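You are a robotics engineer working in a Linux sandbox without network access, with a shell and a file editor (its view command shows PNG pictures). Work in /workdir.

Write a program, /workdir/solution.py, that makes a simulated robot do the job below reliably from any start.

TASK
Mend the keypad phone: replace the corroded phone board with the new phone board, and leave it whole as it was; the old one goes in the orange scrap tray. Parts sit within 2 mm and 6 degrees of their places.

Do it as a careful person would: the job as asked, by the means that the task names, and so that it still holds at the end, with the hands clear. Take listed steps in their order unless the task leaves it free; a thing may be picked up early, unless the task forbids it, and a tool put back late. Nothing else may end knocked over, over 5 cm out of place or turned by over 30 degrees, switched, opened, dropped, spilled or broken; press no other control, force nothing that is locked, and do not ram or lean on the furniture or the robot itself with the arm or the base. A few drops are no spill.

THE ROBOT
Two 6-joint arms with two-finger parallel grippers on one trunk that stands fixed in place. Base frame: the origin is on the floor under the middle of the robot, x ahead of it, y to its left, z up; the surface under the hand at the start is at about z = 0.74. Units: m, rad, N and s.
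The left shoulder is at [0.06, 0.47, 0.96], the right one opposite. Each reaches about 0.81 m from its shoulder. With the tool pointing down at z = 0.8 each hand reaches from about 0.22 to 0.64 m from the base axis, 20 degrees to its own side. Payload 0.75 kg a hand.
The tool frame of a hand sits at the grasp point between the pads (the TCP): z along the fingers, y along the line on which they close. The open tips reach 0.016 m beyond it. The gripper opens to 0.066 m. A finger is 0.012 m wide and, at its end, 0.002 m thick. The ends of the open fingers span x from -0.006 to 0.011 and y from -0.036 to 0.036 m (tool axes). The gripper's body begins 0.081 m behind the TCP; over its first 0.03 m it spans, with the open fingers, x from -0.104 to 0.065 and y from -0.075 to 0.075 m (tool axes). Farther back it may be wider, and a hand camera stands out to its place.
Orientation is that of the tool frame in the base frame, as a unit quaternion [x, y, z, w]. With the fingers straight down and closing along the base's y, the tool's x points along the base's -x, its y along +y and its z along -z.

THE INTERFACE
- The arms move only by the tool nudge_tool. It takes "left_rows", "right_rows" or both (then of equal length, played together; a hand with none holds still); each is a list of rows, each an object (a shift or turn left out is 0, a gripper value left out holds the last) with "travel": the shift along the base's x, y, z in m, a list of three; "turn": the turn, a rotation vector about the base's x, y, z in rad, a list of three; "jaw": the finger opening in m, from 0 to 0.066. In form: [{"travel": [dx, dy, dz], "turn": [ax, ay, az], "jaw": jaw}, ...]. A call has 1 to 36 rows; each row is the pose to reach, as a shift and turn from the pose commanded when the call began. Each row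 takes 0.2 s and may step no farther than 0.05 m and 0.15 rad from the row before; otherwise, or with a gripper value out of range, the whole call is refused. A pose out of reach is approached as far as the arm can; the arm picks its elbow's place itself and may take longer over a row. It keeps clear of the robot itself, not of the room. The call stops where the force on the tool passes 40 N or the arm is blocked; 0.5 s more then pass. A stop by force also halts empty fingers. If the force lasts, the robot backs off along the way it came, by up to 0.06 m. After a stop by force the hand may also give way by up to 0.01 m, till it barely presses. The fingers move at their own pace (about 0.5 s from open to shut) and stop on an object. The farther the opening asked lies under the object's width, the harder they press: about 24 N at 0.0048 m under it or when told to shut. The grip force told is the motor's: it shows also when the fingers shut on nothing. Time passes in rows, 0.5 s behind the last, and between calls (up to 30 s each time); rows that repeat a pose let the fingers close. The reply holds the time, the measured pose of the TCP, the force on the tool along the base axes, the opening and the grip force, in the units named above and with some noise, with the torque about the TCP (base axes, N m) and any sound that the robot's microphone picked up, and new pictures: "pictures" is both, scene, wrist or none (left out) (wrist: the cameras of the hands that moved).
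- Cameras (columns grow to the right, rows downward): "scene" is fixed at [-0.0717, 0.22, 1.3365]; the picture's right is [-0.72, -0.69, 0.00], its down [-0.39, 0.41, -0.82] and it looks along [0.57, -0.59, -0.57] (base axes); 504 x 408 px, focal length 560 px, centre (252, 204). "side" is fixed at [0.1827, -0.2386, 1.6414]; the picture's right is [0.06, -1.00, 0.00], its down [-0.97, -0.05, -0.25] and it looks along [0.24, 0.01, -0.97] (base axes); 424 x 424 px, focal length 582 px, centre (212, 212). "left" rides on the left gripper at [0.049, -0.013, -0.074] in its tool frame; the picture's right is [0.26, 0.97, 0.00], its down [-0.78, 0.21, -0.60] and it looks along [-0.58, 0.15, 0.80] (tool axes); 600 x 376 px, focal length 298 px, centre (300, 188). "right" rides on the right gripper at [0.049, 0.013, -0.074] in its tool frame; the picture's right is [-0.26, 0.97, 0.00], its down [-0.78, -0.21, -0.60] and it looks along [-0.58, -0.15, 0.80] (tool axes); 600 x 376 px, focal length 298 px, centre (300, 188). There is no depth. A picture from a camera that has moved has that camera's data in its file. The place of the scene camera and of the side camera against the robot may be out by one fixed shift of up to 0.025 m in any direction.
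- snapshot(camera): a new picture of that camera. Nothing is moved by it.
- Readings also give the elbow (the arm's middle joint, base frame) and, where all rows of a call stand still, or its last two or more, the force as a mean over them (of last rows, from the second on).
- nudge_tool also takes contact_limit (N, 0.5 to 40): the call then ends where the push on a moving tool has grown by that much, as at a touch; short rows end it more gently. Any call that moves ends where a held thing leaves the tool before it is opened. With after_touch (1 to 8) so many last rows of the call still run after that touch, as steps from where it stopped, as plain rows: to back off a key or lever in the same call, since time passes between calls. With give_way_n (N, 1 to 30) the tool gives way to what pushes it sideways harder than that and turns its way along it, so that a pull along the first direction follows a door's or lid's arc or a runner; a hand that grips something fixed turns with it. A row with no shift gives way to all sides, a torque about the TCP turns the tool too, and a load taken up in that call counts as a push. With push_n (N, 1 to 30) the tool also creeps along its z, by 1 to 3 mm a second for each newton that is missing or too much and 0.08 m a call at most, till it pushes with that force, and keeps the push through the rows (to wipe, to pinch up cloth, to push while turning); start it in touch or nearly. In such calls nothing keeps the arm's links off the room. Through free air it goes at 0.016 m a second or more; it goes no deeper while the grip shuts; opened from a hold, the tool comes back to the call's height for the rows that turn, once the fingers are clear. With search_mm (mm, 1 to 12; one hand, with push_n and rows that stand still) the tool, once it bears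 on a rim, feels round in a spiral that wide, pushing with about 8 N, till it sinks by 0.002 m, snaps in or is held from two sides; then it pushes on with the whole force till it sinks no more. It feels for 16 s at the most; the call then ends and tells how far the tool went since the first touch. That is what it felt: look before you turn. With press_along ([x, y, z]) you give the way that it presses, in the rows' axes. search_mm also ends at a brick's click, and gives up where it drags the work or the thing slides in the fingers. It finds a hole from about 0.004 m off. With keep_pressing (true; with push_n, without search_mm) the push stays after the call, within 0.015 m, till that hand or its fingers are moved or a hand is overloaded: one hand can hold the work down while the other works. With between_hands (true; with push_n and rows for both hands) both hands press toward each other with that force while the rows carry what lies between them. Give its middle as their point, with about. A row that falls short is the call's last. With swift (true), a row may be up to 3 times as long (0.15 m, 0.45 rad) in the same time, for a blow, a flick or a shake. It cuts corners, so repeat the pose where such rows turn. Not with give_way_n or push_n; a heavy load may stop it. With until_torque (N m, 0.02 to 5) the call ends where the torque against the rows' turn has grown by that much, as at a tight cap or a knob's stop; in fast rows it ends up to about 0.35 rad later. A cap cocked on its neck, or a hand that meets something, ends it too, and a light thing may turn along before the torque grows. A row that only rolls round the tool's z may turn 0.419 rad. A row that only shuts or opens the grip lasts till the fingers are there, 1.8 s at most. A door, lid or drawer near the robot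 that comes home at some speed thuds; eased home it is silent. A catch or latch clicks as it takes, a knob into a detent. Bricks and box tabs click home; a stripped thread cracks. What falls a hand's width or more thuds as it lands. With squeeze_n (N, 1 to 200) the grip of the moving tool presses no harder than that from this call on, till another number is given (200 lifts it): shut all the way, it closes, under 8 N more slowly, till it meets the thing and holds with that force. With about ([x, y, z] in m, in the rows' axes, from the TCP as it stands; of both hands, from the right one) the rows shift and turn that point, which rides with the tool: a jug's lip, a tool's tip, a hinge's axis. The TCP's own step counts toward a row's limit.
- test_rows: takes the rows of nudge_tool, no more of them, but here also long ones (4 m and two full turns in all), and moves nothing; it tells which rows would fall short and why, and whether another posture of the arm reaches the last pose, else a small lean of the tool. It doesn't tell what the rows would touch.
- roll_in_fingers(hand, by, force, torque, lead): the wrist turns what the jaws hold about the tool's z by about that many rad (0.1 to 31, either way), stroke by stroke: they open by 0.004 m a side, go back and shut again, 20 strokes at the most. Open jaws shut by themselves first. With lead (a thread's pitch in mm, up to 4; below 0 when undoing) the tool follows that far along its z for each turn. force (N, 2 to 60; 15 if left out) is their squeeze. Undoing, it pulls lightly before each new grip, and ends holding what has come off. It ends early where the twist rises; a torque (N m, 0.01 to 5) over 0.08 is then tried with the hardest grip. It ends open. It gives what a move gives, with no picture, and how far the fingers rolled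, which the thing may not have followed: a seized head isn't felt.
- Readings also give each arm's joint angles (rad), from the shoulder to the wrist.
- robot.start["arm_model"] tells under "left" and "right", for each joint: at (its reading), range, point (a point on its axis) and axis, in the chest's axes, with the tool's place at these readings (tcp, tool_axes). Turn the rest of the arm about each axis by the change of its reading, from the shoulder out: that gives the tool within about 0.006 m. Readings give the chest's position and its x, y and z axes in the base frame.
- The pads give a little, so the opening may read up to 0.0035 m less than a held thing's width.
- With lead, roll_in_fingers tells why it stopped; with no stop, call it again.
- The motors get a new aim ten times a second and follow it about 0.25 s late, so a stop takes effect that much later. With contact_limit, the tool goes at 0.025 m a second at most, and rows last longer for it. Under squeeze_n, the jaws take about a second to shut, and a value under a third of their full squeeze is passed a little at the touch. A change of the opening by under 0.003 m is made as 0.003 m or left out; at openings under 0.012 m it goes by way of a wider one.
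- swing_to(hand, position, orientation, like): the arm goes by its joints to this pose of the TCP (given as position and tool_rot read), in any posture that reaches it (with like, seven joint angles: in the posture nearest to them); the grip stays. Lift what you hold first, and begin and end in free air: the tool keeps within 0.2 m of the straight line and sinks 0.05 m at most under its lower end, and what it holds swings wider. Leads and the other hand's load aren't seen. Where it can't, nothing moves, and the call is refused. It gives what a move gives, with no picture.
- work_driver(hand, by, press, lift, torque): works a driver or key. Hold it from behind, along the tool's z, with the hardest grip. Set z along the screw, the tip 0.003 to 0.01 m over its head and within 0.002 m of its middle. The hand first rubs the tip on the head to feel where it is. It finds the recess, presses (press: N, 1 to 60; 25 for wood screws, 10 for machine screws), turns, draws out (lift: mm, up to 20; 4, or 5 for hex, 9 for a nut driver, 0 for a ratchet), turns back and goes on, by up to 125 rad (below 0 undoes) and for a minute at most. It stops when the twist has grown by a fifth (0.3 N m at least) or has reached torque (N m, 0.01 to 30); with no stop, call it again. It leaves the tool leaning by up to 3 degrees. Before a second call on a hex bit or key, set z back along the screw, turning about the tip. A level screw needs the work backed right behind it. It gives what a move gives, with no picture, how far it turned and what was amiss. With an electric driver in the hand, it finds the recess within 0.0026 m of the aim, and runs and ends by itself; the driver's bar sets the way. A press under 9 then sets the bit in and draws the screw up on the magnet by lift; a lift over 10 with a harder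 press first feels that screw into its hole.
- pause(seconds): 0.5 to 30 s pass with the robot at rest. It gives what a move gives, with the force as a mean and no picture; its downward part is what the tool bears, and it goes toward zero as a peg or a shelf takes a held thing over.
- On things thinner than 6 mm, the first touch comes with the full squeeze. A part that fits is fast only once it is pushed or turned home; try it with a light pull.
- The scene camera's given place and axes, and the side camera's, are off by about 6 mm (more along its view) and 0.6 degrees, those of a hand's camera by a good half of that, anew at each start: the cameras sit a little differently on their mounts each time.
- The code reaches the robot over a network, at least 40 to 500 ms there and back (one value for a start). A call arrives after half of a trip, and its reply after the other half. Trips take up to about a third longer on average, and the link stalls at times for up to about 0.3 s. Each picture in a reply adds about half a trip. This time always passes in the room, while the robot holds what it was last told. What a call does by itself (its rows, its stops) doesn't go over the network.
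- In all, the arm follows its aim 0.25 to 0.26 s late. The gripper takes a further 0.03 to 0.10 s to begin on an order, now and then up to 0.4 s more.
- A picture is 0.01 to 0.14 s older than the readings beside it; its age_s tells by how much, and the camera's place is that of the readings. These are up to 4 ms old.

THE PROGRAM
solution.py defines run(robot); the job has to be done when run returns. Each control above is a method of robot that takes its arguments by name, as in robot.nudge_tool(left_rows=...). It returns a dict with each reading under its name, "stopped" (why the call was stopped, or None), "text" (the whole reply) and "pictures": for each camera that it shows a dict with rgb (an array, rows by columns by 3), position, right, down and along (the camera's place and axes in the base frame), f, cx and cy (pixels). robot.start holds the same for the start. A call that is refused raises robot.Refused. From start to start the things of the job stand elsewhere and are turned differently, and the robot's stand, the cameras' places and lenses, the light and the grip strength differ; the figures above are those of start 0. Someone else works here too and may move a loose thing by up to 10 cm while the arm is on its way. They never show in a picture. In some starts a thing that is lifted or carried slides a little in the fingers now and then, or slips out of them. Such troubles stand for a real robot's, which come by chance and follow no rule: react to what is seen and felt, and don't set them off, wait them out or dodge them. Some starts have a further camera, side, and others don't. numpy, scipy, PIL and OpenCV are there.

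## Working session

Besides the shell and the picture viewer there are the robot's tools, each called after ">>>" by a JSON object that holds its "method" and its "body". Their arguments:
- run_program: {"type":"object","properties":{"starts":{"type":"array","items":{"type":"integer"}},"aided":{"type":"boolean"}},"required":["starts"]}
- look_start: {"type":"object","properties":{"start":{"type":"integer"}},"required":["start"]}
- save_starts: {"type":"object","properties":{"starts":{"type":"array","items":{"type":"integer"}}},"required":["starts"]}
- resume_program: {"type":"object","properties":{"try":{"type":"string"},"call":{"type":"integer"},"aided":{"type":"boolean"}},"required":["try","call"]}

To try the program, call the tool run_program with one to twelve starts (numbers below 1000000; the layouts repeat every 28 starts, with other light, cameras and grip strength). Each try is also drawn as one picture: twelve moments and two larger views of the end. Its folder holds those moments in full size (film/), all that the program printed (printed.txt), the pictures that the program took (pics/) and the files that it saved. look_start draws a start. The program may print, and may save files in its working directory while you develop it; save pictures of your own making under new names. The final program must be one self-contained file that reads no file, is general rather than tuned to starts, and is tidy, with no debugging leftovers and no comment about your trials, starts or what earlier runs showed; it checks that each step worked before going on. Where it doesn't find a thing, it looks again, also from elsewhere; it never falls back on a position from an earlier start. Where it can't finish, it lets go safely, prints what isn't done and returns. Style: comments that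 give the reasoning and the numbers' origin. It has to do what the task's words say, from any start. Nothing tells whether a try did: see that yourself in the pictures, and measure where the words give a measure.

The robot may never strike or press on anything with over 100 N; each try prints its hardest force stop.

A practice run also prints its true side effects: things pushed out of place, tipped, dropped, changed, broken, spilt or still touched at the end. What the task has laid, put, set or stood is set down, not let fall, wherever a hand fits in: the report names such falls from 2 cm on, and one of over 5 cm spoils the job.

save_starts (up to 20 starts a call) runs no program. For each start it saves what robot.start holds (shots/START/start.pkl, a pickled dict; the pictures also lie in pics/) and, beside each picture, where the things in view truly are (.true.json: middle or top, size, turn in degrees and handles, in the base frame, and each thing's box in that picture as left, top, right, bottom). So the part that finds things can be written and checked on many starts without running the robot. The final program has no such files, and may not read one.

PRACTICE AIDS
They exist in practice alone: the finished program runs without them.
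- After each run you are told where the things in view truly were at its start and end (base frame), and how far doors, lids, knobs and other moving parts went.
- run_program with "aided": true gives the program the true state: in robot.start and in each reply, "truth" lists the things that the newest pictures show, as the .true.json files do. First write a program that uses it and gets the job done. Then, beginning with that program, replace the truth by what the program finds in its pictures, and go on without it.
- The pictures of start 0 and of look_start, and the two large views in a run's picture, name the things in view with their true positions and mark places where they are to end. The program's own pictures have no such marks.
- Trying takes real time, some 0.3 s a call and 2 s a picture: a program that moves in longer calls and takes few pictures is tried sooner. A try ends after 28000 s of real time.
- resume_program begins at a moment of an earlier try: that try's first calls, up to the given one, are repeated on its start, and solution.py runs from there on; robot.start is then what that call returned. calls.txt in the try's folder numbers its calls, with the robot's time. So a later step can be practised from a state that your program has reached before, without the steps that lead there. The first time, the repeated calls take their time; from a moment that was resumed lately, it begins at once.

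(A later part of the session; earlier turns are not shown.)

>>> {"method": "run_program", "body": {"starts": [201,202,203,204,205,206,207,208,209,210,211,213]}}

```text
start 201: the program ran to its end; ended at 922 s after 582 calls; force stops 0; side effects: none; picture: runs/072_start201/film.png
truly, at the start (base frame, m): new phone board middle [0.414, -0.143, 0.755], turned -90.0 degrees; small phone screen middle [0.467, -0.245, 0.782], turned -90.0 degrees; black keypad middle [0.418, -0.245, 0.783], turned -90.0 degrees; red front cover middle [0.445, -0.245, 0.78], turned -90.0 degrees; scrap top [0.445, -0.05, 0.744], turned -90.0 degrees; woofer middle [0.315, 0.105, 0.756], turned -90.0 degrees; woofer middle [0.405, 0.105, 0.756], turned -90.0 degrees; orange scrap tray middle [0.445, -0.05, 0.751], turned -90.0 degrees; tweeter middle [0.49, 0.105, 0.752], turned -90.0 degrees; blue board rest middle [0.413, -0.143, 0.746], turned -90.0 degrees; grey front panel middle [0.405, 0.197, 0.748], turned -90.0 degrees; green parts rest middle [0.43, -0.425, 0.746], turned -90.0 degrees; grey parts rest middle [0.43, -0.35, 0.746], turned -90.0 degrees; phone holder middle [0.445, -0.245, 0.762], turned -90.0 degrees; phone leaflet middle [0.624, -0.252, 0.887], turned -89.0 degrees; brown speaker cabinet middle [0.405, 0.3, 0.771], turned -90.0 degrees
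truly, at the end (base frame, m): new phone board middle [0.446, -0.245, 0.779], turned -90.0 degrees; small phone screen middle [0.467, -0.245, 0.782], turned -90.0 degrees; black keypad middle [0.417, -0.245, 0.783], turned -90.0 degrees; red front cover middle [0.445, -0.245, 0.78], turned -90.0 degrees; corroded phone board middle [0.447, -0.05, 0.747], turned -89.0 degrees; scrap top [0.445, -0.05, 0.744], turned -90.0 degrees; phone holder middle [0.445, -0.245, 0.762], turned -90.0 degrees; phone leaflet middle [0.624, -0.252, 0.887], turned -89.0 degrees; grey parts rest middle [0.43, -0.35, 0.746], turned -90.0 degrees; blue board rest middle [0.413, -0.143, 0.746], turned -90.0 degrees; green parts rest middle [0.43, -0.425, 0.746], turned -90.0 degrees; orange scrap tray middle [0.445, -0.05, 0.751], turned -90.0 degrees; woofer middle [0.315, 0.105, 0.756], turned -90.0 degrees; brown speaker cabinet middle [0.405, 0.3, 0.771], turned -90.0 degrees; grey front panel middle [0.405, 0.197, 0.748], turned -90.0 degrees; woofer middle [0.405, 0.105, 0.756], turned -90.0 degrees
The phone is mended and the old board is in the tray.
calls 582 pics 105 611s

start 202: the program ran to its end; ended at 630 s after 471 calls; force stops 0; side effects: none; picture: runs/072_start202/film.png
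truly, at the start (base frame, m): new phone board middle [0.435, -0.133, 0.755], turned -94.0 degrees; small phone screen middle [0.467, -0.245, 0.782], turned -90.0 degrees; black keypad middle [0.418, -0.245, 0.783], turned -90.0 degrees; red front cover middle [0.445, -0.245, 0.78], turned -90.0 degrees; scrap top [0.445, -0.05, 0.744], turned -90.0 degrees; woofer middle [0.315, 0.105, 0.756], turned -90.0 degrees; green parts rest middle [0.43, -0.425, 0.746], turned -90.0 degrees; grey parts rest middle [0.43, -0.35, 0.746], turned -90.0 degrees; woofer middle [0.405, 0.105, 0.756], turned -90.0 degrees; orange scrap tray middle [0.445, -0.05, 0.751], turned -90.0 degrees; phone holder middle [0.445, -0.245, 0.762], turned -90.0 degrees; blue board rest middle [0.434, -0.133, 0.746], turned -94.0 degrees; phone leaflet middle [0.624, -0.249, 0.887], turned -87.0 degrees; tweeter middle [0.49, 0.105, 0.752], turned -90.0 degrees; grey front panel middle [0.405, 0.197, 0.748], turned -90.0 degrees; brown speaker cabinet middle [0.405, 0.3, 0.771], turned -90.0 degrees
truly, at the end (base frame, m): new phone board middle [0.446, -0.245, 0.779], turned -90.0 degrees; small phone screen middle [0.467, -0.244, 0.782], turned -90.0 degrees; black keypad middle [0.417, -0.245, 0.783], turned -90.0 degrees; red front cover middle [0.445, -0.245, 0.78], turned -90.0 degrees; corroded phone board middle [0.446, -0.051, 0.747], turned -90.0 degrees; scrap top [0.445, -0.051, 0.744], turned -90.0 degrees; phone holder middle [0.445, -0.245, 0.762], turned -90.0 degrees; phone leaflet middle [0.624, -0.249, 0.887], turned -87.0 degrees; grey parts rest middle [0.43, -0.35, 0.746], turned -90.0 degrees; blue board rest middle [0.434, -0.133, 0.746], turned -94.0 degrees;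 green parts rest middle [0.43, -0.425, 0.746], turned -90.0 degrees; orange scrap tray middle [0.445, -0.051, 0.751], turned -90.0 degrees; woofer middle [0.315, 0.105, 0.756], turned -90.0 degrees; brown speaker cabinet middle [0.405, 0.3, 0.771], turned -90.0 degrees; grey front panel middle [0.405, 0.197, 0.748], turned -90.0 degrees; woofer middle [0.405, 0.105, 0.756], turned -90.0 degrees
The phone is mended and the old board is in the tray.
calls 471 pics 92 476s

start 203: the program ran to its end; ended at 670 s after 554 calls; force stops 0; side effects: none; picture: runs/072_start203/film.png
truly, at the start (base frame, m): new phone board middle [0.473, -0.141, 0.755], turned -100.0 degrees; small phone screen middle [0.467, -0.245, 0.782], turned -90.0 degrees; black keypad middle [0.418, -0.245, 0.783], turned -90.0 degrees; red front cover middle [0.445, -0.245, 0.78], turned -90.0 degrees; scrap top [0.445, -0.05, 0.744], turned -90.0 degrees; woofer middle [0.315, 0.105, 0.756], turned -90.0 degrees; woofer middle [0.405, 0.105, 0.756], turned -90.0 degrees; orange scrap tray middle [0.445, -0.05, 0.751], turned -90.0 degrees; tweeter middle [0.49, 0.105, 0.752], turned -90.0 degrees; green parts rest middle [0.43, -0.425, 0.746], turned -90.0 degrees; blue board rest middle [0.472, -0.14, 0.746], turned -100.0 degrees; grey front panel middle [0.405, 0.197, 0.748], turned -90.0 degrees; grey parts rest middle [0.43, -0.35, 0.746], turned -90.0 degrees; phone holder middle [0.445, -0.245, 0.762], turned -90.0 degrees; phone leaflet middle [0.626, -0.302, 0.887], turned -89.0 degrees; brown speaker cabinet middle [0.405, 0.3, 0.771], turned -90.0 degrees
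truly, at the end (base frame, m): new phone board middle [0.447, -0.245, 0.779], turned -90.0 degrees; small phone screen middle [0.467, -0.245, 0.782], turned -90.0 degrees; black keypad middle [0.418, -0.245, 0.783], turned -90.0 degrees; red front cover middle [0.445, -0.245, 0.78], turned -90.0 degrees; corroded phone board middle [0.446, -0.05, 0.747], turned -90.0 degrees; scrap top [0.445, -0.05, 0.744], turned -90.0 degrees; phone holder middle [0.445, -0.245, 0.762], turned -90.0 degrees; blue board rest middle [0.472, -0.14, 0.746], turned -100.0 degrees; grey parts rest middle [0.43, -0.35, 0.746], turned -90.0 degrees; phone leaflet middle [0.626, -0.302, 0.887], turned -89.0 degrees; green parts rest middle [0.43, -0.425, 0.746], turned -90.0 degrees; orange scrap tray middle [0.445, -0.05, 0.751], turned -90.0 degrees; woofer middle [0.315, 0.105, 0.756], turned -90.0 degrees; brown speaker cabinet middle [0.405, 0.3, 0.771], turned -90.0 degrees; grey front panel middle [0.405, 0.197, 0.748], turned -90.0 degrees; woofer middle [0.405, 0.105, 0.756], turned -90.0 degrees
The phone is mended and the old board is in the tray.
calls 554 pics 99 506s

start 204: the program ran to its end; ended at 767 s after 597 calls; force stops 0; side effects: none; picture: runs/072_start204/film.png
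truly, at the start (base frame, m): new phone board middle [0.468, -0.137, 0.755], turned -93.0 degrees; small phone screen middle [0.467, -0.245, 0.782], turned -90.0 degrees; black keypad middle [0.418, -0.245, 0.783], turned -90.0 degrees; red front cover middle [0.445, -0.245, 0.78], turned -90.0 degrees; scrap top [0.445, -0.05, 0.744], turned -90.0 degrees; woofer middle [0.315, 0.105, 0.756], turned -90.0 degrees; woofer middle [0.405, 0.105, 0.756], turned -90.0 degrees; orange scrap tray middle [0.445, -0.05, 0.751], turned -90.0 degrees; tweeter middle [0.49, 0.105, 0.752], turned -90.0 degrees; grey front panel middle [0.405, 0.197, 0.748], turned -90.0 degrees; green parts rest middle [0.43, -0.425, 0.746], turned -90.0 degrees; blue board rest middle [0.467, -0.137, 0.746], turned -93.0 degrees; grey parts rest middle [0.43, -0.35, 0.746], turned -90.0 degrees; phone leaflet middle [0.626, -0.247, 0.887], turned -91.0 degrees; brown speaker cabinet middle [0.405, 0.3, 0.771], turned -90.0 degrees; phone holder middle [0.445, -0.245, 0.762], turned -90.0 degrees
truly, at the end (base frame, m): new phone board middle [0.446, -0.245, 0.779], turned -90.0 degrees; small phone screen middle [0.467, -0.245, 0.782], turned -90.0 degrees; black keypad middle [0.418, -0.245, 0.783], turned -90.0 degrees; red front cover middle [0.445, -0.245, 0.78], turned -90.0 degrees; corroded phone board middle [0.445, -0.052, 0.747], turned -90.0 degrees; scrap top [0.445, -0.052, 0.744], turned -90.0 degrees; phone holder middle [0.445, -0.245, 0.762], turned -90.0 degrees; phone leaflet middle [0.626, -0.247, 0.887], turned -91.0 degrees; grey parts rest middle [0.43, -0.35, 0.746], turned -90.0 degrees; blue board rest middle [0.467, -0.137, 0.746], turned -93.0 degrees;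 green parts rest middle [0.43, -0.425, 0.746], turned -90.0 degrees; orange scrap tray middle [0.445, -0.052, 0.751], turned -90.0 degrees; woofer middle [0.315, 0.105, 0.756], turned -90.0 degrees; brown speaker cabinet middle [0.405, 0.3, 0.771], turned -90.0 degrees; grey front panel middle [0.405, 0.197, 0.748], turned -90.0 degrees; woofer middle [0.405, 0.105, 0.756], turned -90.0 degrees
The phone is mended and the old board is in the tray.
calls 597 pics 105 558s

start 205: the program ran to its end; ended at 893 s after 643 calls; force stops 0; side effects: none; picture: runs/072_start205/film.png
truly, at the start (base frame, m): new phone board middle [0.436, -0.146, 0.755], turned -90.0 degrees; small phone screen middle [0.467, -0.245, 0.782], turned -90.0 degrees; black keypad middle [0.418, -0.245, 0.783], turned -90.0 degrees; red front cover middle [0.445, -0.245, 0.78], turned -90.0 degrees; scrap top [0.445, -0.05, 0.744], turned -90.0 degrees; woofer middle [0.315, 0.105, 0.756], turned -90.0 degrees; woofer middle [0.405, 0.105, 0.756], turned -90.0 degrees; orange scrap tray middle [0.445, -0.05, 0.751], turned -90.0 degrees; tweeter middle [0.49, 0.105, 0.752], turned -90.0 degrees; blue board rest middle [0.435, -0.146, 0.746], turned -90.0 degrees; grey front panel middle [0.405, 0.197, 0.748], turned -90.0 degrees; green parts rest middle [0.43, -0.425, 0.746], turned -90.0 degrees; grey parts rest middle [0.43, -0.35, 0.746], turned -90.0 degrees; phone holder middle [0.445, -0.245, 0.762], turned -90.0 degrees; phone leaflet middle [0.633, -0.274, 0.887], turned -91.0 degrees; brown speaker cabinet middle [0.405, 0.3, 0.771], turned -90.0 degrees
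truly, at the end (base frame, m): new phone board middle [0.447, -0.245, 0.779], turned -90.0 degrees; small phone screen middle [0.467, -0.245, 0.782], turned -90.0 degrees; black keypad middle [0.417, -0.245, 0.783], turned -90.0 degrees; red front cover middle [0.445, -0.245, 0.78], turned -90.0 degrees; corroded phone board middle [0.447, -0.048, 0.747], turned -90.0 degrees; scrap top [0.445, -0.048, 0.744], turned -91.0 degrees; phone holder middle [0.445, -0.245, 0.762], turned -90.0 degrees; blue board rest middle [0.435, -0.146, 0.746], turned -90.0 degrees; grey parts rest middle [0.43, -0.35, 0.746], turned -90.0 degrees; phone leaflet middle [0.633, -0.274, 0.887], turned -91.0 degrees; green parts rest middle [0.43, -0.425, 0.746], turned -90.0 degrees; orange scrap tray middle [0.445, -0.048, 0.751], turned -91.0 degrees; woofer middle [0.315, 0.105, 0.756], turned -90.0 degrees; brown speaker cabinet middle [0.405, 0.3, 0.771], turned -90.0 degrees; grey front panel middle [0.405, 0.197, 0.748], turned -90.0 degrees; woofer middle [0.405, 0.105, 0.756], turned -90.0 degrees
a move was stopped in row 5 (right hand): the held thing left the tool; the commanded pose
the keypad has slipped out of the fingers
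The phone is mended and the old board is in the tray.
calls 643 pics 115 619s

start 206: the program ran to its end; ended at 782 s after 572 calls; force stops 0; side effects: none; picture: runs/072_start206/film.png
truly, at the start (base frame, m): new phone board middle [0.385, -0.134, 0.755], turned -84.0 degrees; small phone screen middle [0.467, -0.245, 0.782], turned -90.0 degrees; black keypad middle [0.418, -0.245, 0.783], turned -90.0 degrees; red front cover middle [0.445, -0.245, 0.78], turned -90.0 degrees; scrap top [0.445, -0.05, 0.744], turned -90.0 degrees; woofer middle [0.315, 0.105, 0.756], turned -90.0 degrees; woofer middle [0.405, 0.105, 0.756], turned -90.0 degrees; orange scrap tray middle [0.445, -0.05, 0.751], turned -90.0 degrees; blue board rest middle [0.384, -0.134, 0.746], turned -84.0 degrees; tweeter middle [0.49, 0.105, 0.752], turned -90.0 degrees; grey parts rest middle [0.43, -0.35, 0.746], turned -90.0 degrees; green parts rest middle [0.43, -0.425, 0.746], turned -90.0 degrees; phone holder middle [0.445, -0.245, 0.762], turned -90.0 degrees; grey front panel middle [0.405, 0.197, 0.748], turned -90.0 degrees; phone leaflet middle [0.613, -0.194, 0.887], turned -89.0 degrees; brown speaker cabinet middle [0.405, 0.3, 0.771], turned -90.0 degrees
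truly, at the end (base frame, m): new phone board middle [0.447, -0.245, 0.779], turned -90.0 degrees; small phone screen middle [0.467, -0.245, 0.782], turned -90.0 degrees; black keypad middle [0.417, -0.245, 0.783], turned -90.0 degrees; red front cover middle [0.445, -0.245, 0.78], turned -90.0 degrees; corroded phone board middle [0.446, -0.05, 0.747], turned -90.0 degrees; scrap top [0.445, -0.05, 0.744], turned -90.0 degrees; phone holder middle [0.445, -0.245, 0.762], turned -90.0 degrees; phone leaflet middle [0.613, -0.194, 0.887], turned -89.0 degrees; grey parts rest middle [0.43, -0.35, 0.746], turned -90.0 degrees; blue board rest middle [0.384, -0.134, 0.746], turned -84.0 degrees; green parts rest middle [0.43, -0.425, 0.746], turned -90.0 degrees; orange scrap tray middle [0.445, -0.05, 0.751], turned -90.0 degrees; woofer middle [0.315, 0.105, 0.756], turned -90.0 degrees; brown speaker cabinet middle [0.405, 0.3, 0.771], turned -90.0 degrees; grey front panel middle [0.405, 0.197, 0.748], turned -90.0 degrees; woofer middle [0.405, 0.105, 0.756], turned -90.0 degrees
The phone is mended and the old board is in the tray.
calls 572 pics 99 516s

start 207: the program ran to its end; ended at 832 s after 649 calls; force stops 0; side effects: none; picture: runs/072_start207/film.png
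truly, at the start (base frame, m): new phone board middle [0.488, -0.155, 0.755], turned -95.0 degrees; small phone screen middle [0.467, -0.245, 0.782], turned -90.0 degrees; black keypad middle [0.418, -0.245, 0.783], turned -90.0 degrees; red front cover middle [0.445, -0.245, 0.78], turned -90.0 degrees; scrap top [0.445, -0.05, 0.744], turned -90.0 degrees; woofer middle [0.315, 0.105, 0.756], turned -90.0 degrees; woofer middle [0.405, 0.105, 0.756], turned -90.0 degrees; orange scrap tray middle [0.445, -0.05, 0.751], turned -90.0 degrees; tweeter middle [0.49, 0.105, 0.752], turned -90.0 degrees; grey front panel middle [0.405, 0.197, 0.748], turned -90.0 degrees; blue board rest middle [0.487, -0.154, 0.746], turned -95.0 degrees; grey parts rest middle [0.43, -0.35, 0.746], turned -90.0 degrees; phone holder middle [0.445, -0.245, 0.762], turned -90.0 degrees; green parts rest middle [0.43, -0.425, 0.746], turned -90.0 degrees; brown speaker cabinet middle [0.405, 0.3, 0.771], turned -90.0 degrees; phone leaflet middle [0.63, -0.206, 0.887], turned -90.0 degrees
truly, at the end (base frame, m): new phone board middle [0.447, -0.244, 0.779], turned -90.0 degrees; small phone screen middle [0.468, -0.245, 0.782], turned -90.0 degrees; black keypad middle [0.418, -0.245, 0.783], turned -90.0 degrees; red front cover middle [0.445, -0.245, 0.78], turned -90.0 degrees; corroded phone board middle [0.445, -0.05, 0.747], turned -90.0 degrees; scrap top [0.445, -0.05, 0.744], turned -90.0 degrees; phone holder middle [0.445, -0.245, 0.762], turned -90.0 degrees; blue board rest middle [0.487, -0.154, 0.746], turned -95.0 degrees; grey parts rest middle [0.43, -0.35, 0.746], turned -90.0 degrees; phone leaflet middle [0.63, -0.206, 0.887], turned -90.0 degrees; green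 parts rest middle [0.43, -0.425, 0.746], turned -90.0 degrees; orange scrap tray middle [0.445, -0.05, 0.751], turned -90.0 degrees; woofer middle [0.315, 0.105, 0.756], turned -90.0 degrees; brown speaker cabinet middle [0.405, 0.3, 0.771], turned -90.0 degrees; grey front panel middle [0.405, 0.197, 0.748], turned -90.0 degrees; woofer middle [0.405, 0.105, 0.756], turned -90.0 degrees
a move was stopped in row 9 (right hand): the held thing left the tool; the commanded pose
the earpiece has slipped out of the fingers
the earpiece is not seen under the fingers
The phone is mended and the old board is in the tray.
calls 649 pics 114 562s

start 208: the program ran to its end; ended at 759 s after 599 calls; force stops 0; side effects: none; picture: runs/072_start208/film.png
truly, at the start (base frame, m): new phone board middle [0.425, -0.138, 0.755], turned -78.0 degrees; small phone screen middle [0.467, -0.245, 0.782], turned -90.0 degrees; black keypad middle [0.418, -0.245, 0.783], turned -90.0 degrees; red front cover middle [0.445, -0.245, 0.78], turned -90.0 degrees; scrap top [0.445, -0.05, 0.744], turned -90.0 degrees; woofer middle [0.315, 0.105, 0.756], turned -90.0 degrees; woofer middle [0.405, 0.105, 0.756], turned -90.0 degrees; orange scrap tray middle [0.445, -0.05, 0.751], turned -90.0 degrees; tweeter middle [0.49, 0.105, 0.752], turned -90.0 degrees; grey front panel middle [0.405, 0.197, 0.748], turned -90.0 degrees; blue board rest middle [0.424, -0.138, 0.746], turned -78.0 degrees; green parts rest middle [0.43, -0.425, 0.746], turned -90.0 degrees; grey parts rest middle [0.43, -0.35, 0.746], turned -90.0 degrees; brown speaker cabinet middle [0.405, 0.3, 0.771], turned -90.0 degrees; phone holder middle [0.445, -0.245, 0.762], turned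 -90.0 degrees; phone leaflet middle [0.624, -0.256, 0.887], turned -89.0 degrees
truly, at the end (base frame, m): new phone board middle [0.447, -0.245, 0.779], turned -90.0 degrees; small phone screen middle [0.468, -0.244, 0.782], turned -90.0 degrees; black keypad middle [0.418, -0.245, 0.783], turned -90.0 degrees; red front cover middle [0.445, -0.245, 0.78], turned -90.0 degrees; corroded phone board middle [0.446, -0.05, 0.747], turned -90.0 degrees; scrap top [0.445, -0.05, 0.744], turned -90.0 degrees; phone holder middle [0.445, -0.245, 0.762], turned -90.0 degrees; phone leaflet middle [0.628, -0.255, 0.887], turned -90.0 degrees; grey parts rest middle [0.43, -0.35, 0.746], turned -90.0 degrees; blue board rest middle [0.424, -0.138, 0.746], turned -78.0 degrees; green parts rest middle [0.43, -0.425, 0.746], turned -90.0 degrees; orange scrap tray middle [0.445, -0.05, 0.751], turned -90.0 degrees; woofer middle [0.315, 0.105, 0.756], turned -90.0 degrees; brown speaker cabinet middle [0.405, 0.3, 0.771], turned -90.0 degrees; grey front panel middle [0.405, 0.197, 0.748], turned -90.0 degrees; woofer middle [0.405, 0.105, 0.756], turned -90.0 degrees
a move was stopped in row 8 (right hand): the held thing left the tool; the commanded pose
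the old board has slipped out of the fingers
the hand bears on something
The phone is mended and the old board is in the tray.
calls 599 pics 116 604s

start 209: the program ran to its end; ended at 752 s after 498 calls; force stops 0; side effects: none; picture: runs/072_start209/film.png
truly, at the start (base frame, m): new phone board middle [0.395, -0.15, 0.755], turned -87.0 degrees; small phone screen middle [0.467, -0.245, 0.782], turned -90.0 degrees; black keypad middle [0.418, -0.245, 0.783], turned -90.0 degrees; red front cover middle [0.445, -0.245, 0.78], turned -90.0 degrees; scrap top [0.445, -0.05, 0.744], turned -90.0 degrees; woofer middle [0.315, 0.105, 0.756], turned -90.0 degrees; green parts rest middle [0.43, -0.425, 0.746], turned -90.0 degrees; grey parts rest middle [0.43, -0.35, 0.746], turned -90.0 degrees; woofer middle [0.405, 0.105, 0.756], turned -90.0 degrees; orange scrap tray middle [0.445, -0.05, 0.751], turned -90.0 degrees; phone holder middle [0.445, -0.245, 0.762], turned -90.0 degrees; blue board rest middle [0.394, -0.15, 0.746], turned -87.0 degrees; phone leaflet middle [0.626, -0.292, 0.887], turned -90.0 degrees; grey front panel middle [0.405, 0.197, 0.748], turned -90.0 degrees; tweeter middle [0.49, 0.105, 0.752], turned -90.0 degrees; brown speaker cabinet middle [0.405, 0.3, 0.771], turned -90.0 degrees
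truly, at the end (base frame, m): new phone board middle [0.446, -0.245, 0.779], turned -90.0 degrees; small phone screen middle [0.467, -0.244, 0.782], turned -90.0 degrees; black keypad middle [0.418, -0.245, 0.783], turned -90.0 degrees; red front cover middle [0.445, -0.245, 0.78], turned -90.0 degrees; corroded phone board middle [0.448, -0.052, 0.747], turned -90.0 degrees; scrap top [0.445, -0.051, 0.744], turned -90.0 degrees; phone holder middle [0.445, -0.245, 0.762], turned -90.0 degrees; blue board rest middle [0.394, -0.15, 0.746], turned -87.0 degrees; grey parts rest middle [0.43, -0.35, 0.746], turned -90.0 degrees; phone leaflet middle [0.626, -0.292, 0.887], turned -90.0 degrees; green parts rest middle [0.43, -0.425, 0.746], turned -90.0 degrees; orange scrap tray middle [0.445, -0.051, 0.751], turned -90.0 degrees; woofer middle [0.315, 0.105, 0.756], turned -90.0 degrees; brown speaker cabinet middle [0.405, 0.3, 0.771], turned -90.0 degrees; grey front panel middle [0.405, 0.197, 0.748], turned -90.0 degrees; woofer middle [0.405, 0.105, 0.756], turned -90.0 degrees
The phone is mended and the old board is in the tray.
calls 498 pics 94 514s

start 210: the program ran to its end; ended at 844 s after 536 calls; force stops 0; side effects: none; picture: runs/072_start210/film.png
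truly, at the start (base frame, m): new phone board middle [0.415, -0.147, 0.755], turned -82.0 degrees; small phone screen middle [0.467, -0.245, 0.782], turned -90.0 degrees; black keypad middle [0.418, -0.245, 0.783], turned -90.0 degrees; red front cover middle [0.445, -0.245, 0.78], turned -90.0 degrees; scrap top [0.445, -0.05, 0.744], turned -90.0 degrees; woofer middle [0.315, 0.105, 0.756], turned -90.0 degrees; woofer middle [0.405, 0.105, 0.756], turned -90.0 degrees; orange scrap tray middle [0.445, -0.05, 0.751], turned -90.0 degrees; green parts rest middle [0.43, -0.425, 0.746], turned -90.0 degrees; blue board rest middle [0.414, -0.147, 0.746], turned -82.0 degrees; grey parts rest middle [0.43, -0.35, 0.746], turned -90.0 degrees; tweeter middle [0.49, 0.105, 0.752], turned -90.0 degrees; grey front panel middle [0.405, 0.197, 0.748], turned -90.0 degrees; phone holder middle [0.445, -0.245, 0.762], turned -90.0 degrees; phone leaflet middle [0.621, -0.257, 0.887], turned -93.0 degrees; brown speaker cabinet middle [0.405, 0.3, 0.771], turned -90.0 degrees
truly, at the end (base frame, m): new phone board middle [0.447, -0.244, 0.779], turned -90.0 degrees; small phone screen middle [0.468, -0.245, 0.782], turned -90.0 degrees; black keypad middle [0.418, -0.245, 0.783], turned -90.0 degrees; red front cover middle [0.445, -0.245, 0.78], turned -90.0 degrees; corroded phone board middle [0.447, -0.051, 0.747], turned -90.0 degrees; scrap top [0.445, -0.051, 0.744], turned -90.0 degrees; phone holder middle [0.445, -0.245, 0.762], turned -90.0 degrees; phone leaflet middle [0.621, -0.257, 0.887], turned -93.0 degrees; blue board rest middle [0.414, -0.147, 0.746], turned -82.0 degrees; grey parts rest middle [0.43, -0.35, 0.746], turned -90.0 degrees;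 green parts rest middle [0.43, -0.425, 0.746], turned -90.0 degrees; orange scrap tray middle [0.445, -0.051, 0.751], turned -90.0 degrees; woofer middle [0.315, 0.105, 0.756], turned -90.0 degrees; brown speaker cabinet middle [0.405, 0.3, 0.771], turned -90.0 degrees; grey front panel middle [0.405, 0.197, 0.748], turned -90.0 degrees; woofer middle [0.405, 0.105, 0.756], turned -90.0 degrees
The phone is mended and the old board is in the tray.
calls 536 pics 100 566s

start 211: the program ran to its end; ended at 713 s after 589 calls; force stops 0; side effects: none; picture: runs/072_start211/film.png
truly, at the start (base frame, m): new phone board middle [0.433, -0.142, 0.755], turned -103.0 degrees; small phone screen middle [0.467, -0.245, 0.782], turned -90.0 degrees; black keypad middle [0.418, -0.245, 0.783], turned -90.0 degrees; red front cover middle [0.445, -0.245, 0.78], turned -90.0 degrees; scrap top [0.445, -0.05, 0.744], turned -90.0 degrees; grey parts rest middle [0.43, -0.35, 0.746], turned -90.0 degrees; woofer middle [0.315, 0.105, 0.756], turned -90.0 degrees; green parts rest middle [0.43, -0.425, 0.746], turned -90.0 degrees; phone holder middle [0.445, -0.245, 0.762], turned -90.0 degrees; orange scrap tray middle [0.445, -0.05, 0.751], turned -90.0 degrees; woofer middle [0.405, 0.105, 0.756], turned -90.0 degrees; phone leaflet middle [0.627, -0.291, 0.887], turned -91.0 degrees; blue board rest middle [0.432, -0.141, 0.746], turned -103.0 degrees; tweeter middle [0.49, 0.105, 0.752], turned -90.0 degrees; grey front panel middle [0.405, 0.197, 0.748], turned -90.0 degrees; brown speaker cabinet middle [0.405, 0.3, 0.771], turned -90.0 degrees
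truly, at the end (base frame, m): new phone board middle [0.447, -0.245, 0.779], turned -90.0 degrees; small phone screen middle [0.467, -0.245, 0.782], turned -90.0 degrees; black keypad middle [0.418, -0.244, 0.783], turned -90.0 degrees; red front cover middle [0.445, -0.245, 0.78], turned -90.0 degrees; corroded phone board middle [0.446, -0.051, 0.747], turned -89.0 degrees; scrap top [0.445, -0.05, 0.744], turned -90.0 degrees; phone holder middle [0.445, -0.245, 0.762], turned -90.0 degrees; blue board rest middle [0.432, -0.141, 0.746], turned -103.0 degrees; grey parts rest middle [0.43, -0.35, 0.746], turned -90.0 degrees; phone leaflet middle [0.627, -0.291, 0.887], turned -91.0 degrees; green parts rest middle [0.43, -0.425, 0.746], turned -90.0 degrees; orange scrap tray middle [0.445, -0.05, 0.751], turned -90.0 degrees; woofer middle [0.315, 0.105, 0.756], turned -90.0 degrees; brown speaker cabinet middle [0.405, 0.3, 0.771], turned -90.0 degrees; grey front panel middle [0.405, 0.197, 0.748], turned -90.0 degrees; woofer middle [0.405, 0.105, 0.756], turned -90.0 degrees
The phone is mended and the old board is in the tray.
calls 589 pics 105 508s

start 213: the program ran to its end; ended at 630 s after 540 calls; force stops 0; side effects: none; picture: runs/072_start213/film.png
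truly, at the start (base frame, m): new phone board middle [0.41, -0.145, 0.755], turned -90.0 degrees; small phone screen middle [0.467, -0.245, 0.782], turned -90.0 degrees; black keypad middle [0.418, -0.245, 0.783], turned -90.0 degrees; red front cover middle [0.445, -0.245, 0.78], turned -90.0 degrees; scrap top [0.445, -0.05, 0.744], turned -90.0 degrees; woofer middle [0.315, 0.105, 0.756], turned -90.0 degrees; orange scrap tray middle [0.445, -0.05, 0.751], turned -90.0 degrees; woofer middle [0.405, 0.105, 0.756], turned -90.0 degrees; blue board rest middle [0.409, -0.145, 0.746], turned -90.0 degrees; tweeter middle [0.49, 0.105, 0.752], turned -90.0 degrees; grey front panel middle [0.405, 0.197, 0.748], turned -90.0 degrees; phone holder middle [0.445, -0.245, 0.762], turned -90.0 degrees; grey parts rest middle [0.43, -0.35, 0.746], turned -90.0 degrees; phone leaflet middle [0.624, -0.16, 0.887], turned -93.0 degrees; green parts rest middle [0.43, -0.425, 0.746], turned -90.0 degrees; brown speaker cabinet middle [0.405, 0.3, 0.771], turned -90.0 degrees
truly, at the end (base frame, m): new phone board middle [0.447, -0.245, 0.779], turned -90.0 degrees; small phone screen middle [0.468, -0.245, 0.782], turned -90.0 degrees; black keypad middle [0.417, -0.245, 0.783], turned -90.0 degrees; red front cover middle [0.445, -0.245, 0.78], turned -90.0 degrees; corroded phone board middle [0.445, -0.051, 0.747], turned -90.0 degrees; scrap top [0.445, -0.051, 0.744], turned -90.0 degrees; phone holder middle [0.445, -0.245, 0.762], turned -90.0 degrees; grey parts rest middle [0.43, -0.35, 0.746], turned -90.0 degrees; blue board rest middle [0.409, -0.145, 0.746], turned -90.0 degrees; phone leaflet middle [0.624, -0.16, 0.887], turned -93.0 degrees; green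 parts rest middle [0.43, -0.425, 0.746], turned -90.0 degrees; orange scrap tray middle [0.445, -0.051, 0.751], turned -90.0 degrees; woofer middle [0.315, 0.105, 0.756], turned -90.0 degrees; brown speaker cabinet middle [0.405, 0.3, 0.771], turned -90.0 degrees; grey front panel middle [0.405, 0.197, 0.748], turned -90.0 degrees; woofer middle [0.405, 0.105, 0.756], turned -90.0 degrees
The phone is mended and the old board is in the tray.
calls 540 pics 97 469s
```

```bash
cd /workdir; grep -n "PRINT\|STEP" runs/072_start208/out.txt; awk '/held thing left/{f=1} f{print; n++} n>75{exit}' runs/072_start208/out.txt | cut -c1-165
```

```text
17:STEP 0 front cover
50:STEP 1 keypad
81:STEP 2 earpiece
115:STEP 3 screen
149:STEP 4 old board
168:PRINT c178 a move was stopped in row 8 (right hand): the held thing left the tool; the commanded pose
169:PRINT c179 the old board has slipped out of the fingers
188:PRINT c195 the hand bears on something
193:STEP 5 new board
241:STEP 6 old board
332:STEP 7 screen
388:STEP 8 earpiece
452:STEP 9 keypad
530:STEP 10 front cover
574:STEP 11 front cover
593:PRINT c599 The phone is mended and the old board is in the tray.
594:PRINT c599 calls 599 pics 116 604s
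   !! 178 None stopped in row 8 (right hand): the held thing left the tool; the commanded pose is now the
PRINT c178 a move was stopped in row 8 (right hand): the held thing left the tool; the commanded pose
PRINT c179 the old board has slipped out of the fingers
    jaws c180 [-0.1 0.2 -0.1|0.0 0.0 0.0] w 4.6 g 0.1 b 0.4
    move c181 travel<recover [0.0 0.0 16.8|0.0 0.0 0.0] err [-1.0 -0.6 -2.7|-0.1 0.2 0.1] b -1.3 w 4.6
    move c182 travel<recover [1.0 0.6 2.7|0.2 0.2 -0.1] err [0.3 0.9 2.5|-0.1 -0.2 0.1] b -1.3 w 4.6
    move c183 travel<seek_around<seek [0.0 0.0 57.5|0.0 0.0 0.0] err [-2.0 -1.3 -4.8|-0.3 0.4 -0.2] b -1.5 w 4.6
    move c184 travel<seek_around<seek [2.5 0.2 4.8|0.5 -0.2 0.2] err [-0.8 -0.0 -3.2|-0.1 0.2 0.4] b -1.2 w 65.9
  #32 c185 measure<spot<seek_around old board 115 0.67 BAD d [-49.6 -35.9 11.9|0.6 0.6 12.3] hand [54.4 26.1 114.6|-0.7 -0.3 -11.9] sd [ 0.3s
  #32 c185 measure<spot<seek_around old board 120 0.91  d [0.8 -5.6 2.3|-5.9 15.4 0.7] hand [-31.4 -5.6 107.6|5.7 -15.2 -0.2] sd [ 0.4s
  HOLD old board 2 [] first -4.7 best 6.7 [23.0 138.6 15.5|-5.9 15.3 2.2] yaw 180 lean 0
    move c186 travel<visit<locate [-36.2 -6.6 -36.8|0.1 -0.2 -0.6] err [-2.4 -0.7 -4.2|-0.5 0.4 -0.0] b 0.2 w 65.9
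    move c187 travel<visit<locate [2.4 0.7 -15.8|0.5 -0.4 0.0] err [-0.7 0.2 -0.7|0.1 0.0 0.1] b 0.7 w 65.9
  #33 c188 measure<spot<follow old board 61 0.92  d [0.9 0.2 -0.4|-1.9 -0.3 -0.4] hand [-52.4 -6.2 42.5|8.0 -15.1 -0.5] sd [ 0.3s
  #33 c188 measure<spot<in_tray scrap tray 135 0.87  d [-4.9 7.2 -8.2|0.1 0.7 -0.2] hand [-9.6 -66.1 77.5|0.0 -0.7 0.3] sd [ 0.3s
    move c189 grip<pick<remove [12.5 5.8 -8.4|-8.4 14.9 0.6] err [-1.0 -1.4 -2.8|-0.7 0.6 -1.1] b -1.1 w 48.9
  #34 c190 measure<spot<follow old board 61 0.84  d [-0.2 1.0 -1.2|2.1 -0.8 -0.1] hand [-37.6 -0.7 37.2|-2.5 1.5 -1.1] sd [ 0.4s
    move c191 grip<pick<remove [-7.0 -2.2 -25.6|2.8 -1.3 0.6] err [-1.3 0.1 -2.6|0.1 0.1 -0.0] b 1.0 w 48.9
  #35 c192 measure<spot<follow old board 64 0.83  d [0.2 -0.4 0.4|-0.8 0.1 0.2] hand [-38.8 0.8 7.2|0.8 0.0 -0.1] sd [ 0.1s
    settle 1 calls [-1.2 0.6 -1.1|0.8 0.0 -0.4] -> [0.3 0.6 -0.2|0.2 0.3 -0.1] b -1.3
    move c194 grip<pick<remove [-2.0 -1.4 -6.5|-0.2 -0.3 0.1] err [2.2 -0.2 0.8|0.2 -0.5 -0.2] b 5.4 w 48.9
PRINT c195 the hand bears on something
    jaws c197 [0.2 0.2 -0.1|0.0 0.0 0.0] w 48.9 g 0.1 b -0.0
    move c198 travel<recover [0.0 0.0 44.0|0.0 0.0 0.0] err [-1.3 -1.0 -3.5|-0.4 0.3 -0.1] b -1.3 w 48.9
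    move c199 travel<recover [1.3 1.0 3.5|6.9 -14.3 -0.6] err [-0.3 0.4 -0.9|-0.1 -0.3 0.8] b 0.0 w 48.9
CHECKPOINT 5 call 200
STEP 5 new board
    move c201 travel<visit<inspect [51.8 -138.7 0.9|0.2 0.2 -2.2] err [0.1 -2.0 -1.1|-0.2 0.9 -0.0] b 0.4 w 48.9
  #36 c202 measure<spot<follow phone 289 0.97  d [-0.2 0.3 0.4|0.5 0.4 0.6] hand [39.7 -2.4 68.9|-0.4 0.4 -0.6] sd [ 0.6s
  #36 c202 measure<inspect<fit phone 289 0.97  d [-0.0 0.0 -0.0|0.0 0.0 0.0] hand [39.7 -2.4 68.9|-0.4 0.4 -0.6] sd [ 0.0s
    move c203 study_pins<fit [-44.2 1.9 -21.4|0.4 -0.4 0.6] err [-1.3 2.1 -1.4|0.1 0.0 -0.1] b -0.2 w 48.9
  #37 c204 measure<study_pins<fit phone 212 0.97  d [0.2 0.2 0.1|-0.3 -0.1 -0.4] hand [-5.9 1.7 46.0|0.4 0.1 0.3] sd [ 0.2s
    move c205 travel<visit<locate [0.0 0.0 23.9|0.0 0.0 0.0] err [-0.1 0.7 -0.6|0.2 -0.1 0.1] b -1.5 w 48.9
    move c206 travel<visit<locate [-21.7 104.3 0.6|-0.4 0.1 13.1] err [-2.0 1.0 1.2|-0.0 -0.3 0.3] b -0.5 w 48.9
  #38 c207 measure<spot<follow new board 255 0.93  d [0.2 0.3 0.3|0.9 0.3 -1.2] hand [-2.2 2.0 59.6|-1.0 -0.6 1.6] sd [ 0.6s
    move c208 grip<pick<fit [2.2 -0.8 -49.1|0.9 0.8 -1.6] err [0.8 -1.5 0.9|-0.0 -0.1 0.0] b 0.9 w 52.1
  #39 c209 measure<spot<follow new board 244 0.88  d [0.8 -0.4 0.1|-0.1 -0.2 -0.1] hand [-0.3 -1.2 11.3|0.1 0.1 0.2] sd [ 0.2s
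    settle 6 calls [-0.0 -1.2 2.8|0.1 0.1 0.2] -> [0.1 -0.9 -0.1|0.1 0.1 0.1] b -0.4
    move c216 grip<pick<fit [-0.1 1.0 -6.9|-0.1 -0.1 -0.1] err [-1.2 -0.1 -0.8|-0.1 0.1 -0.1] b 0.1 w 52.1
    settle 12 calls [-1.1 -0.1 0.7|-0.1 0.1 -0.1] -> [0.5 0.6 0.5|0.1 -0.5 -0.0] b 0.4
  #40 c230 measure<spot<follow new board 243 0.87  d [-0.4 -0.1 0.1|-0.2 -0.2 -0.1] hand [0.2 0.4 0.3|0.1 -0.1 0.1] sd [ 0.0s
    jaws c231 [0.3 0.3 0.2|-0.0 0.0 0.1] w 42.1 g 21.9 b -0.5
  #41 c232 check_hold<look<pick new board 227 0.87  d [0.6 0.6 0.4|0.1 -0.1 -0.5] hand [0.0 -0.0 0.1|0.0 0.0 0.7] sd [ 0.0s
    move c233 pick<fit [0.0 0.0 4.0|0.0 0.0 0.0] err [-1.3 -1.4 -3.4|-0.3 0.3 0.1] b -1.4 w 42.1
    move c234 pick<fit [1.3 1.4 7.4|0.3 -0.3 -0.1] err [-0.9 -1.0 -2.6|-0.3 0.3 0.1] b -2.1 w 42.1
  #42 c235 check_hold<look<fit new board 225 0.87  d [0.0 0.0 0.1|-0.0 -0.1 0.0] hand [-0.0 -0.1 -0.0|0.0 0.1 0.7] sd [ 0.0s
    move c236 travel<insert<fit [0.0 0.0 37.0|0.0 0.0 0.0] err [-0.7 -0.1 -1.0|0.1 0.1 -0.0] b -2.2 w 42.1
    move c237 travel<insert<fit [23.7 -106.3 1.0|-0.9 -0.4 -11.6] err [0.6 -0.4 0.8|-0.3 -0.1 0.3] b -0.6 w 42.1
    move c238 insert<fit [-0.6 0.4 -9.4|0.3 0.1 -0.3] err [-0.1 0.6 0.9|0.1 -0.0 0.1] b 0.9 w 42.1
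  #43 c239 check_hold<look<see_seat new board 237 0.91  d [0.1 -0.1 0.0|-0.1 0.1 -0.1] hand [-0.1 0.0 -0.0|0.1 0.0 0.8] sd [ 0.0s
  #43 c239 see_seat<line_up<goes_in phone 75 0.90  d [0.1 -0.1 -0.3|-0.0 -0.0 0.1] hand [-4.7 0.6 47.2|0.1 0.1 0.7] sd [ 0.0s
  OFF c239 new board [-0.0 0.5 10.4|-0.0 0.1 0.1] b 0.9
    settle 2 calls [-0.7 0.1 3.9|-0.0 0.1 0.1] -> [0.1 -0.4 1.1|-0.0 0.1 0.1] b 0.4
    settle 8 calls [0.1 -0.4 1.1|-0.0 0.1 0.1] -> [-0.1 -0.1 0.5|-0.0 0.2 0.1] b -0.4
  #44 c250 check_hold<look<see_seat new board 239 0.92  d [0.0 0.0 0.0|-0.0 0.1 0.0] hand [-0.1 0.0 -0.1|0.1 -0.0 0.7] sd [ 0.0s
  #44 c250 see_seat<line_up<goes_in phone 77 0.90  d [0.1 -0.2 -0.2|-0.0 -0.0 0.1] hand [-4.1 0.5 43.6|0.1 0.2 0.8] sd [ 0.0s
  OFF c250 new board [0.7 0.3 7.1|-0.1 0.2 0.1] b -0.4
    sink c251 4.1 [-1.7 -0.6 -5.8|-0.2 0.7 -0.0] b 0.1
    deepen c252 [-0.1 -0.1 -0.5|-0.1 -0.0 -0.1] b 1.4
    deepen c253 [0.1 -0.1 -0.8|0.0 0.0 0.0] b 2.0
    deepen c254 [0.6 0.5 -0.5|0.1 -0.2 0.0] b 4.3
  #45 c255 check_hold<look<see_seat new board 225 0.87  d [0.2 0.0 0.3|0.2 -0.9 0.1] hand [-0.4 0.0 -0.4|-0.1 0.9 0.6] sd [ 0.0s
  #45 c255 see_seat<goes_in<insert phone 106 0.86  d [0.3 0.2 -0.1|-0.0 -0.0 0.0] hand [-5.4 -0.2 35.9|-0.1 0.7 0.7] sd [ 0.0s
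  OFF c255 new board [-0.2 0.1 -0.3|-0.1 -0.2 0.1] b 4.3
  SEATED True held -0.03 new board [-0.2 0.1 -0.3|-0.1 -0.2 0.1]
    jaws c257 [0.7 0.0 -0.3|0.1 -0.2 -0.1] w 52.1 g 0.1 b 0.5
    move c258 let_go<insert<fit [0.0 0.0 12.5|0.0 0.0 0.0] err [0.1 0.1 -1.3|0.0 -0.1 0.1] b -1.5 w 52.1
    move c259 travel<visit<inspect [0.0 0.0 23.0|0.0 0.0 0.0] err [-0.7 0.2 -0.5|-0.0 0.2 0.1] b -1.7 w 52.1
    move c260 travel<visit<inspect [44.7 -0.5 0.5|0.3 -0.5 -1.0] err [1.0 -0.8 -1.0|0.3 -0.0 0.2] b -0.4 w 52.1
  #46 c261 measure<spot<follow phone 502 0.84  d [-0.0 -0.2 -0.2|0.4 0.1 0.4] hand [41.0 -0.7 69.2|0.2 -0.0 -0.3] sd [ 0.8s
  #46 c261 measure<inspect<fit phone 230 0.84  d [-0.2 -0.0 0.2|-0.0 -0.3 -0.1] hand [41.5 -0.7 68.8|0.2 0.3 -0.2] sd [ 0.0s
  #46 c261 inspect<fit new board 280 0.85  d [0.3 0.1 -0.3|0.2 -0.1 0.1] hand [45.8 -0.8 32.6|0.1 0.3 -0.4] sd [ 0.1s
  SEATED True free -0.18 new board [0.3 0.1 -0.3|0.2 -0.1 0.1]
CHECKPOINT 6 call 262
STEP 6 old board
    move c263 travel<seek_around<seek [0.0 0.0 61.0|0.0 0.0 0.0] err [0.6 -0.2 0.9|-0.1 -0.0 0.1] b -1.6 w 52.1
```

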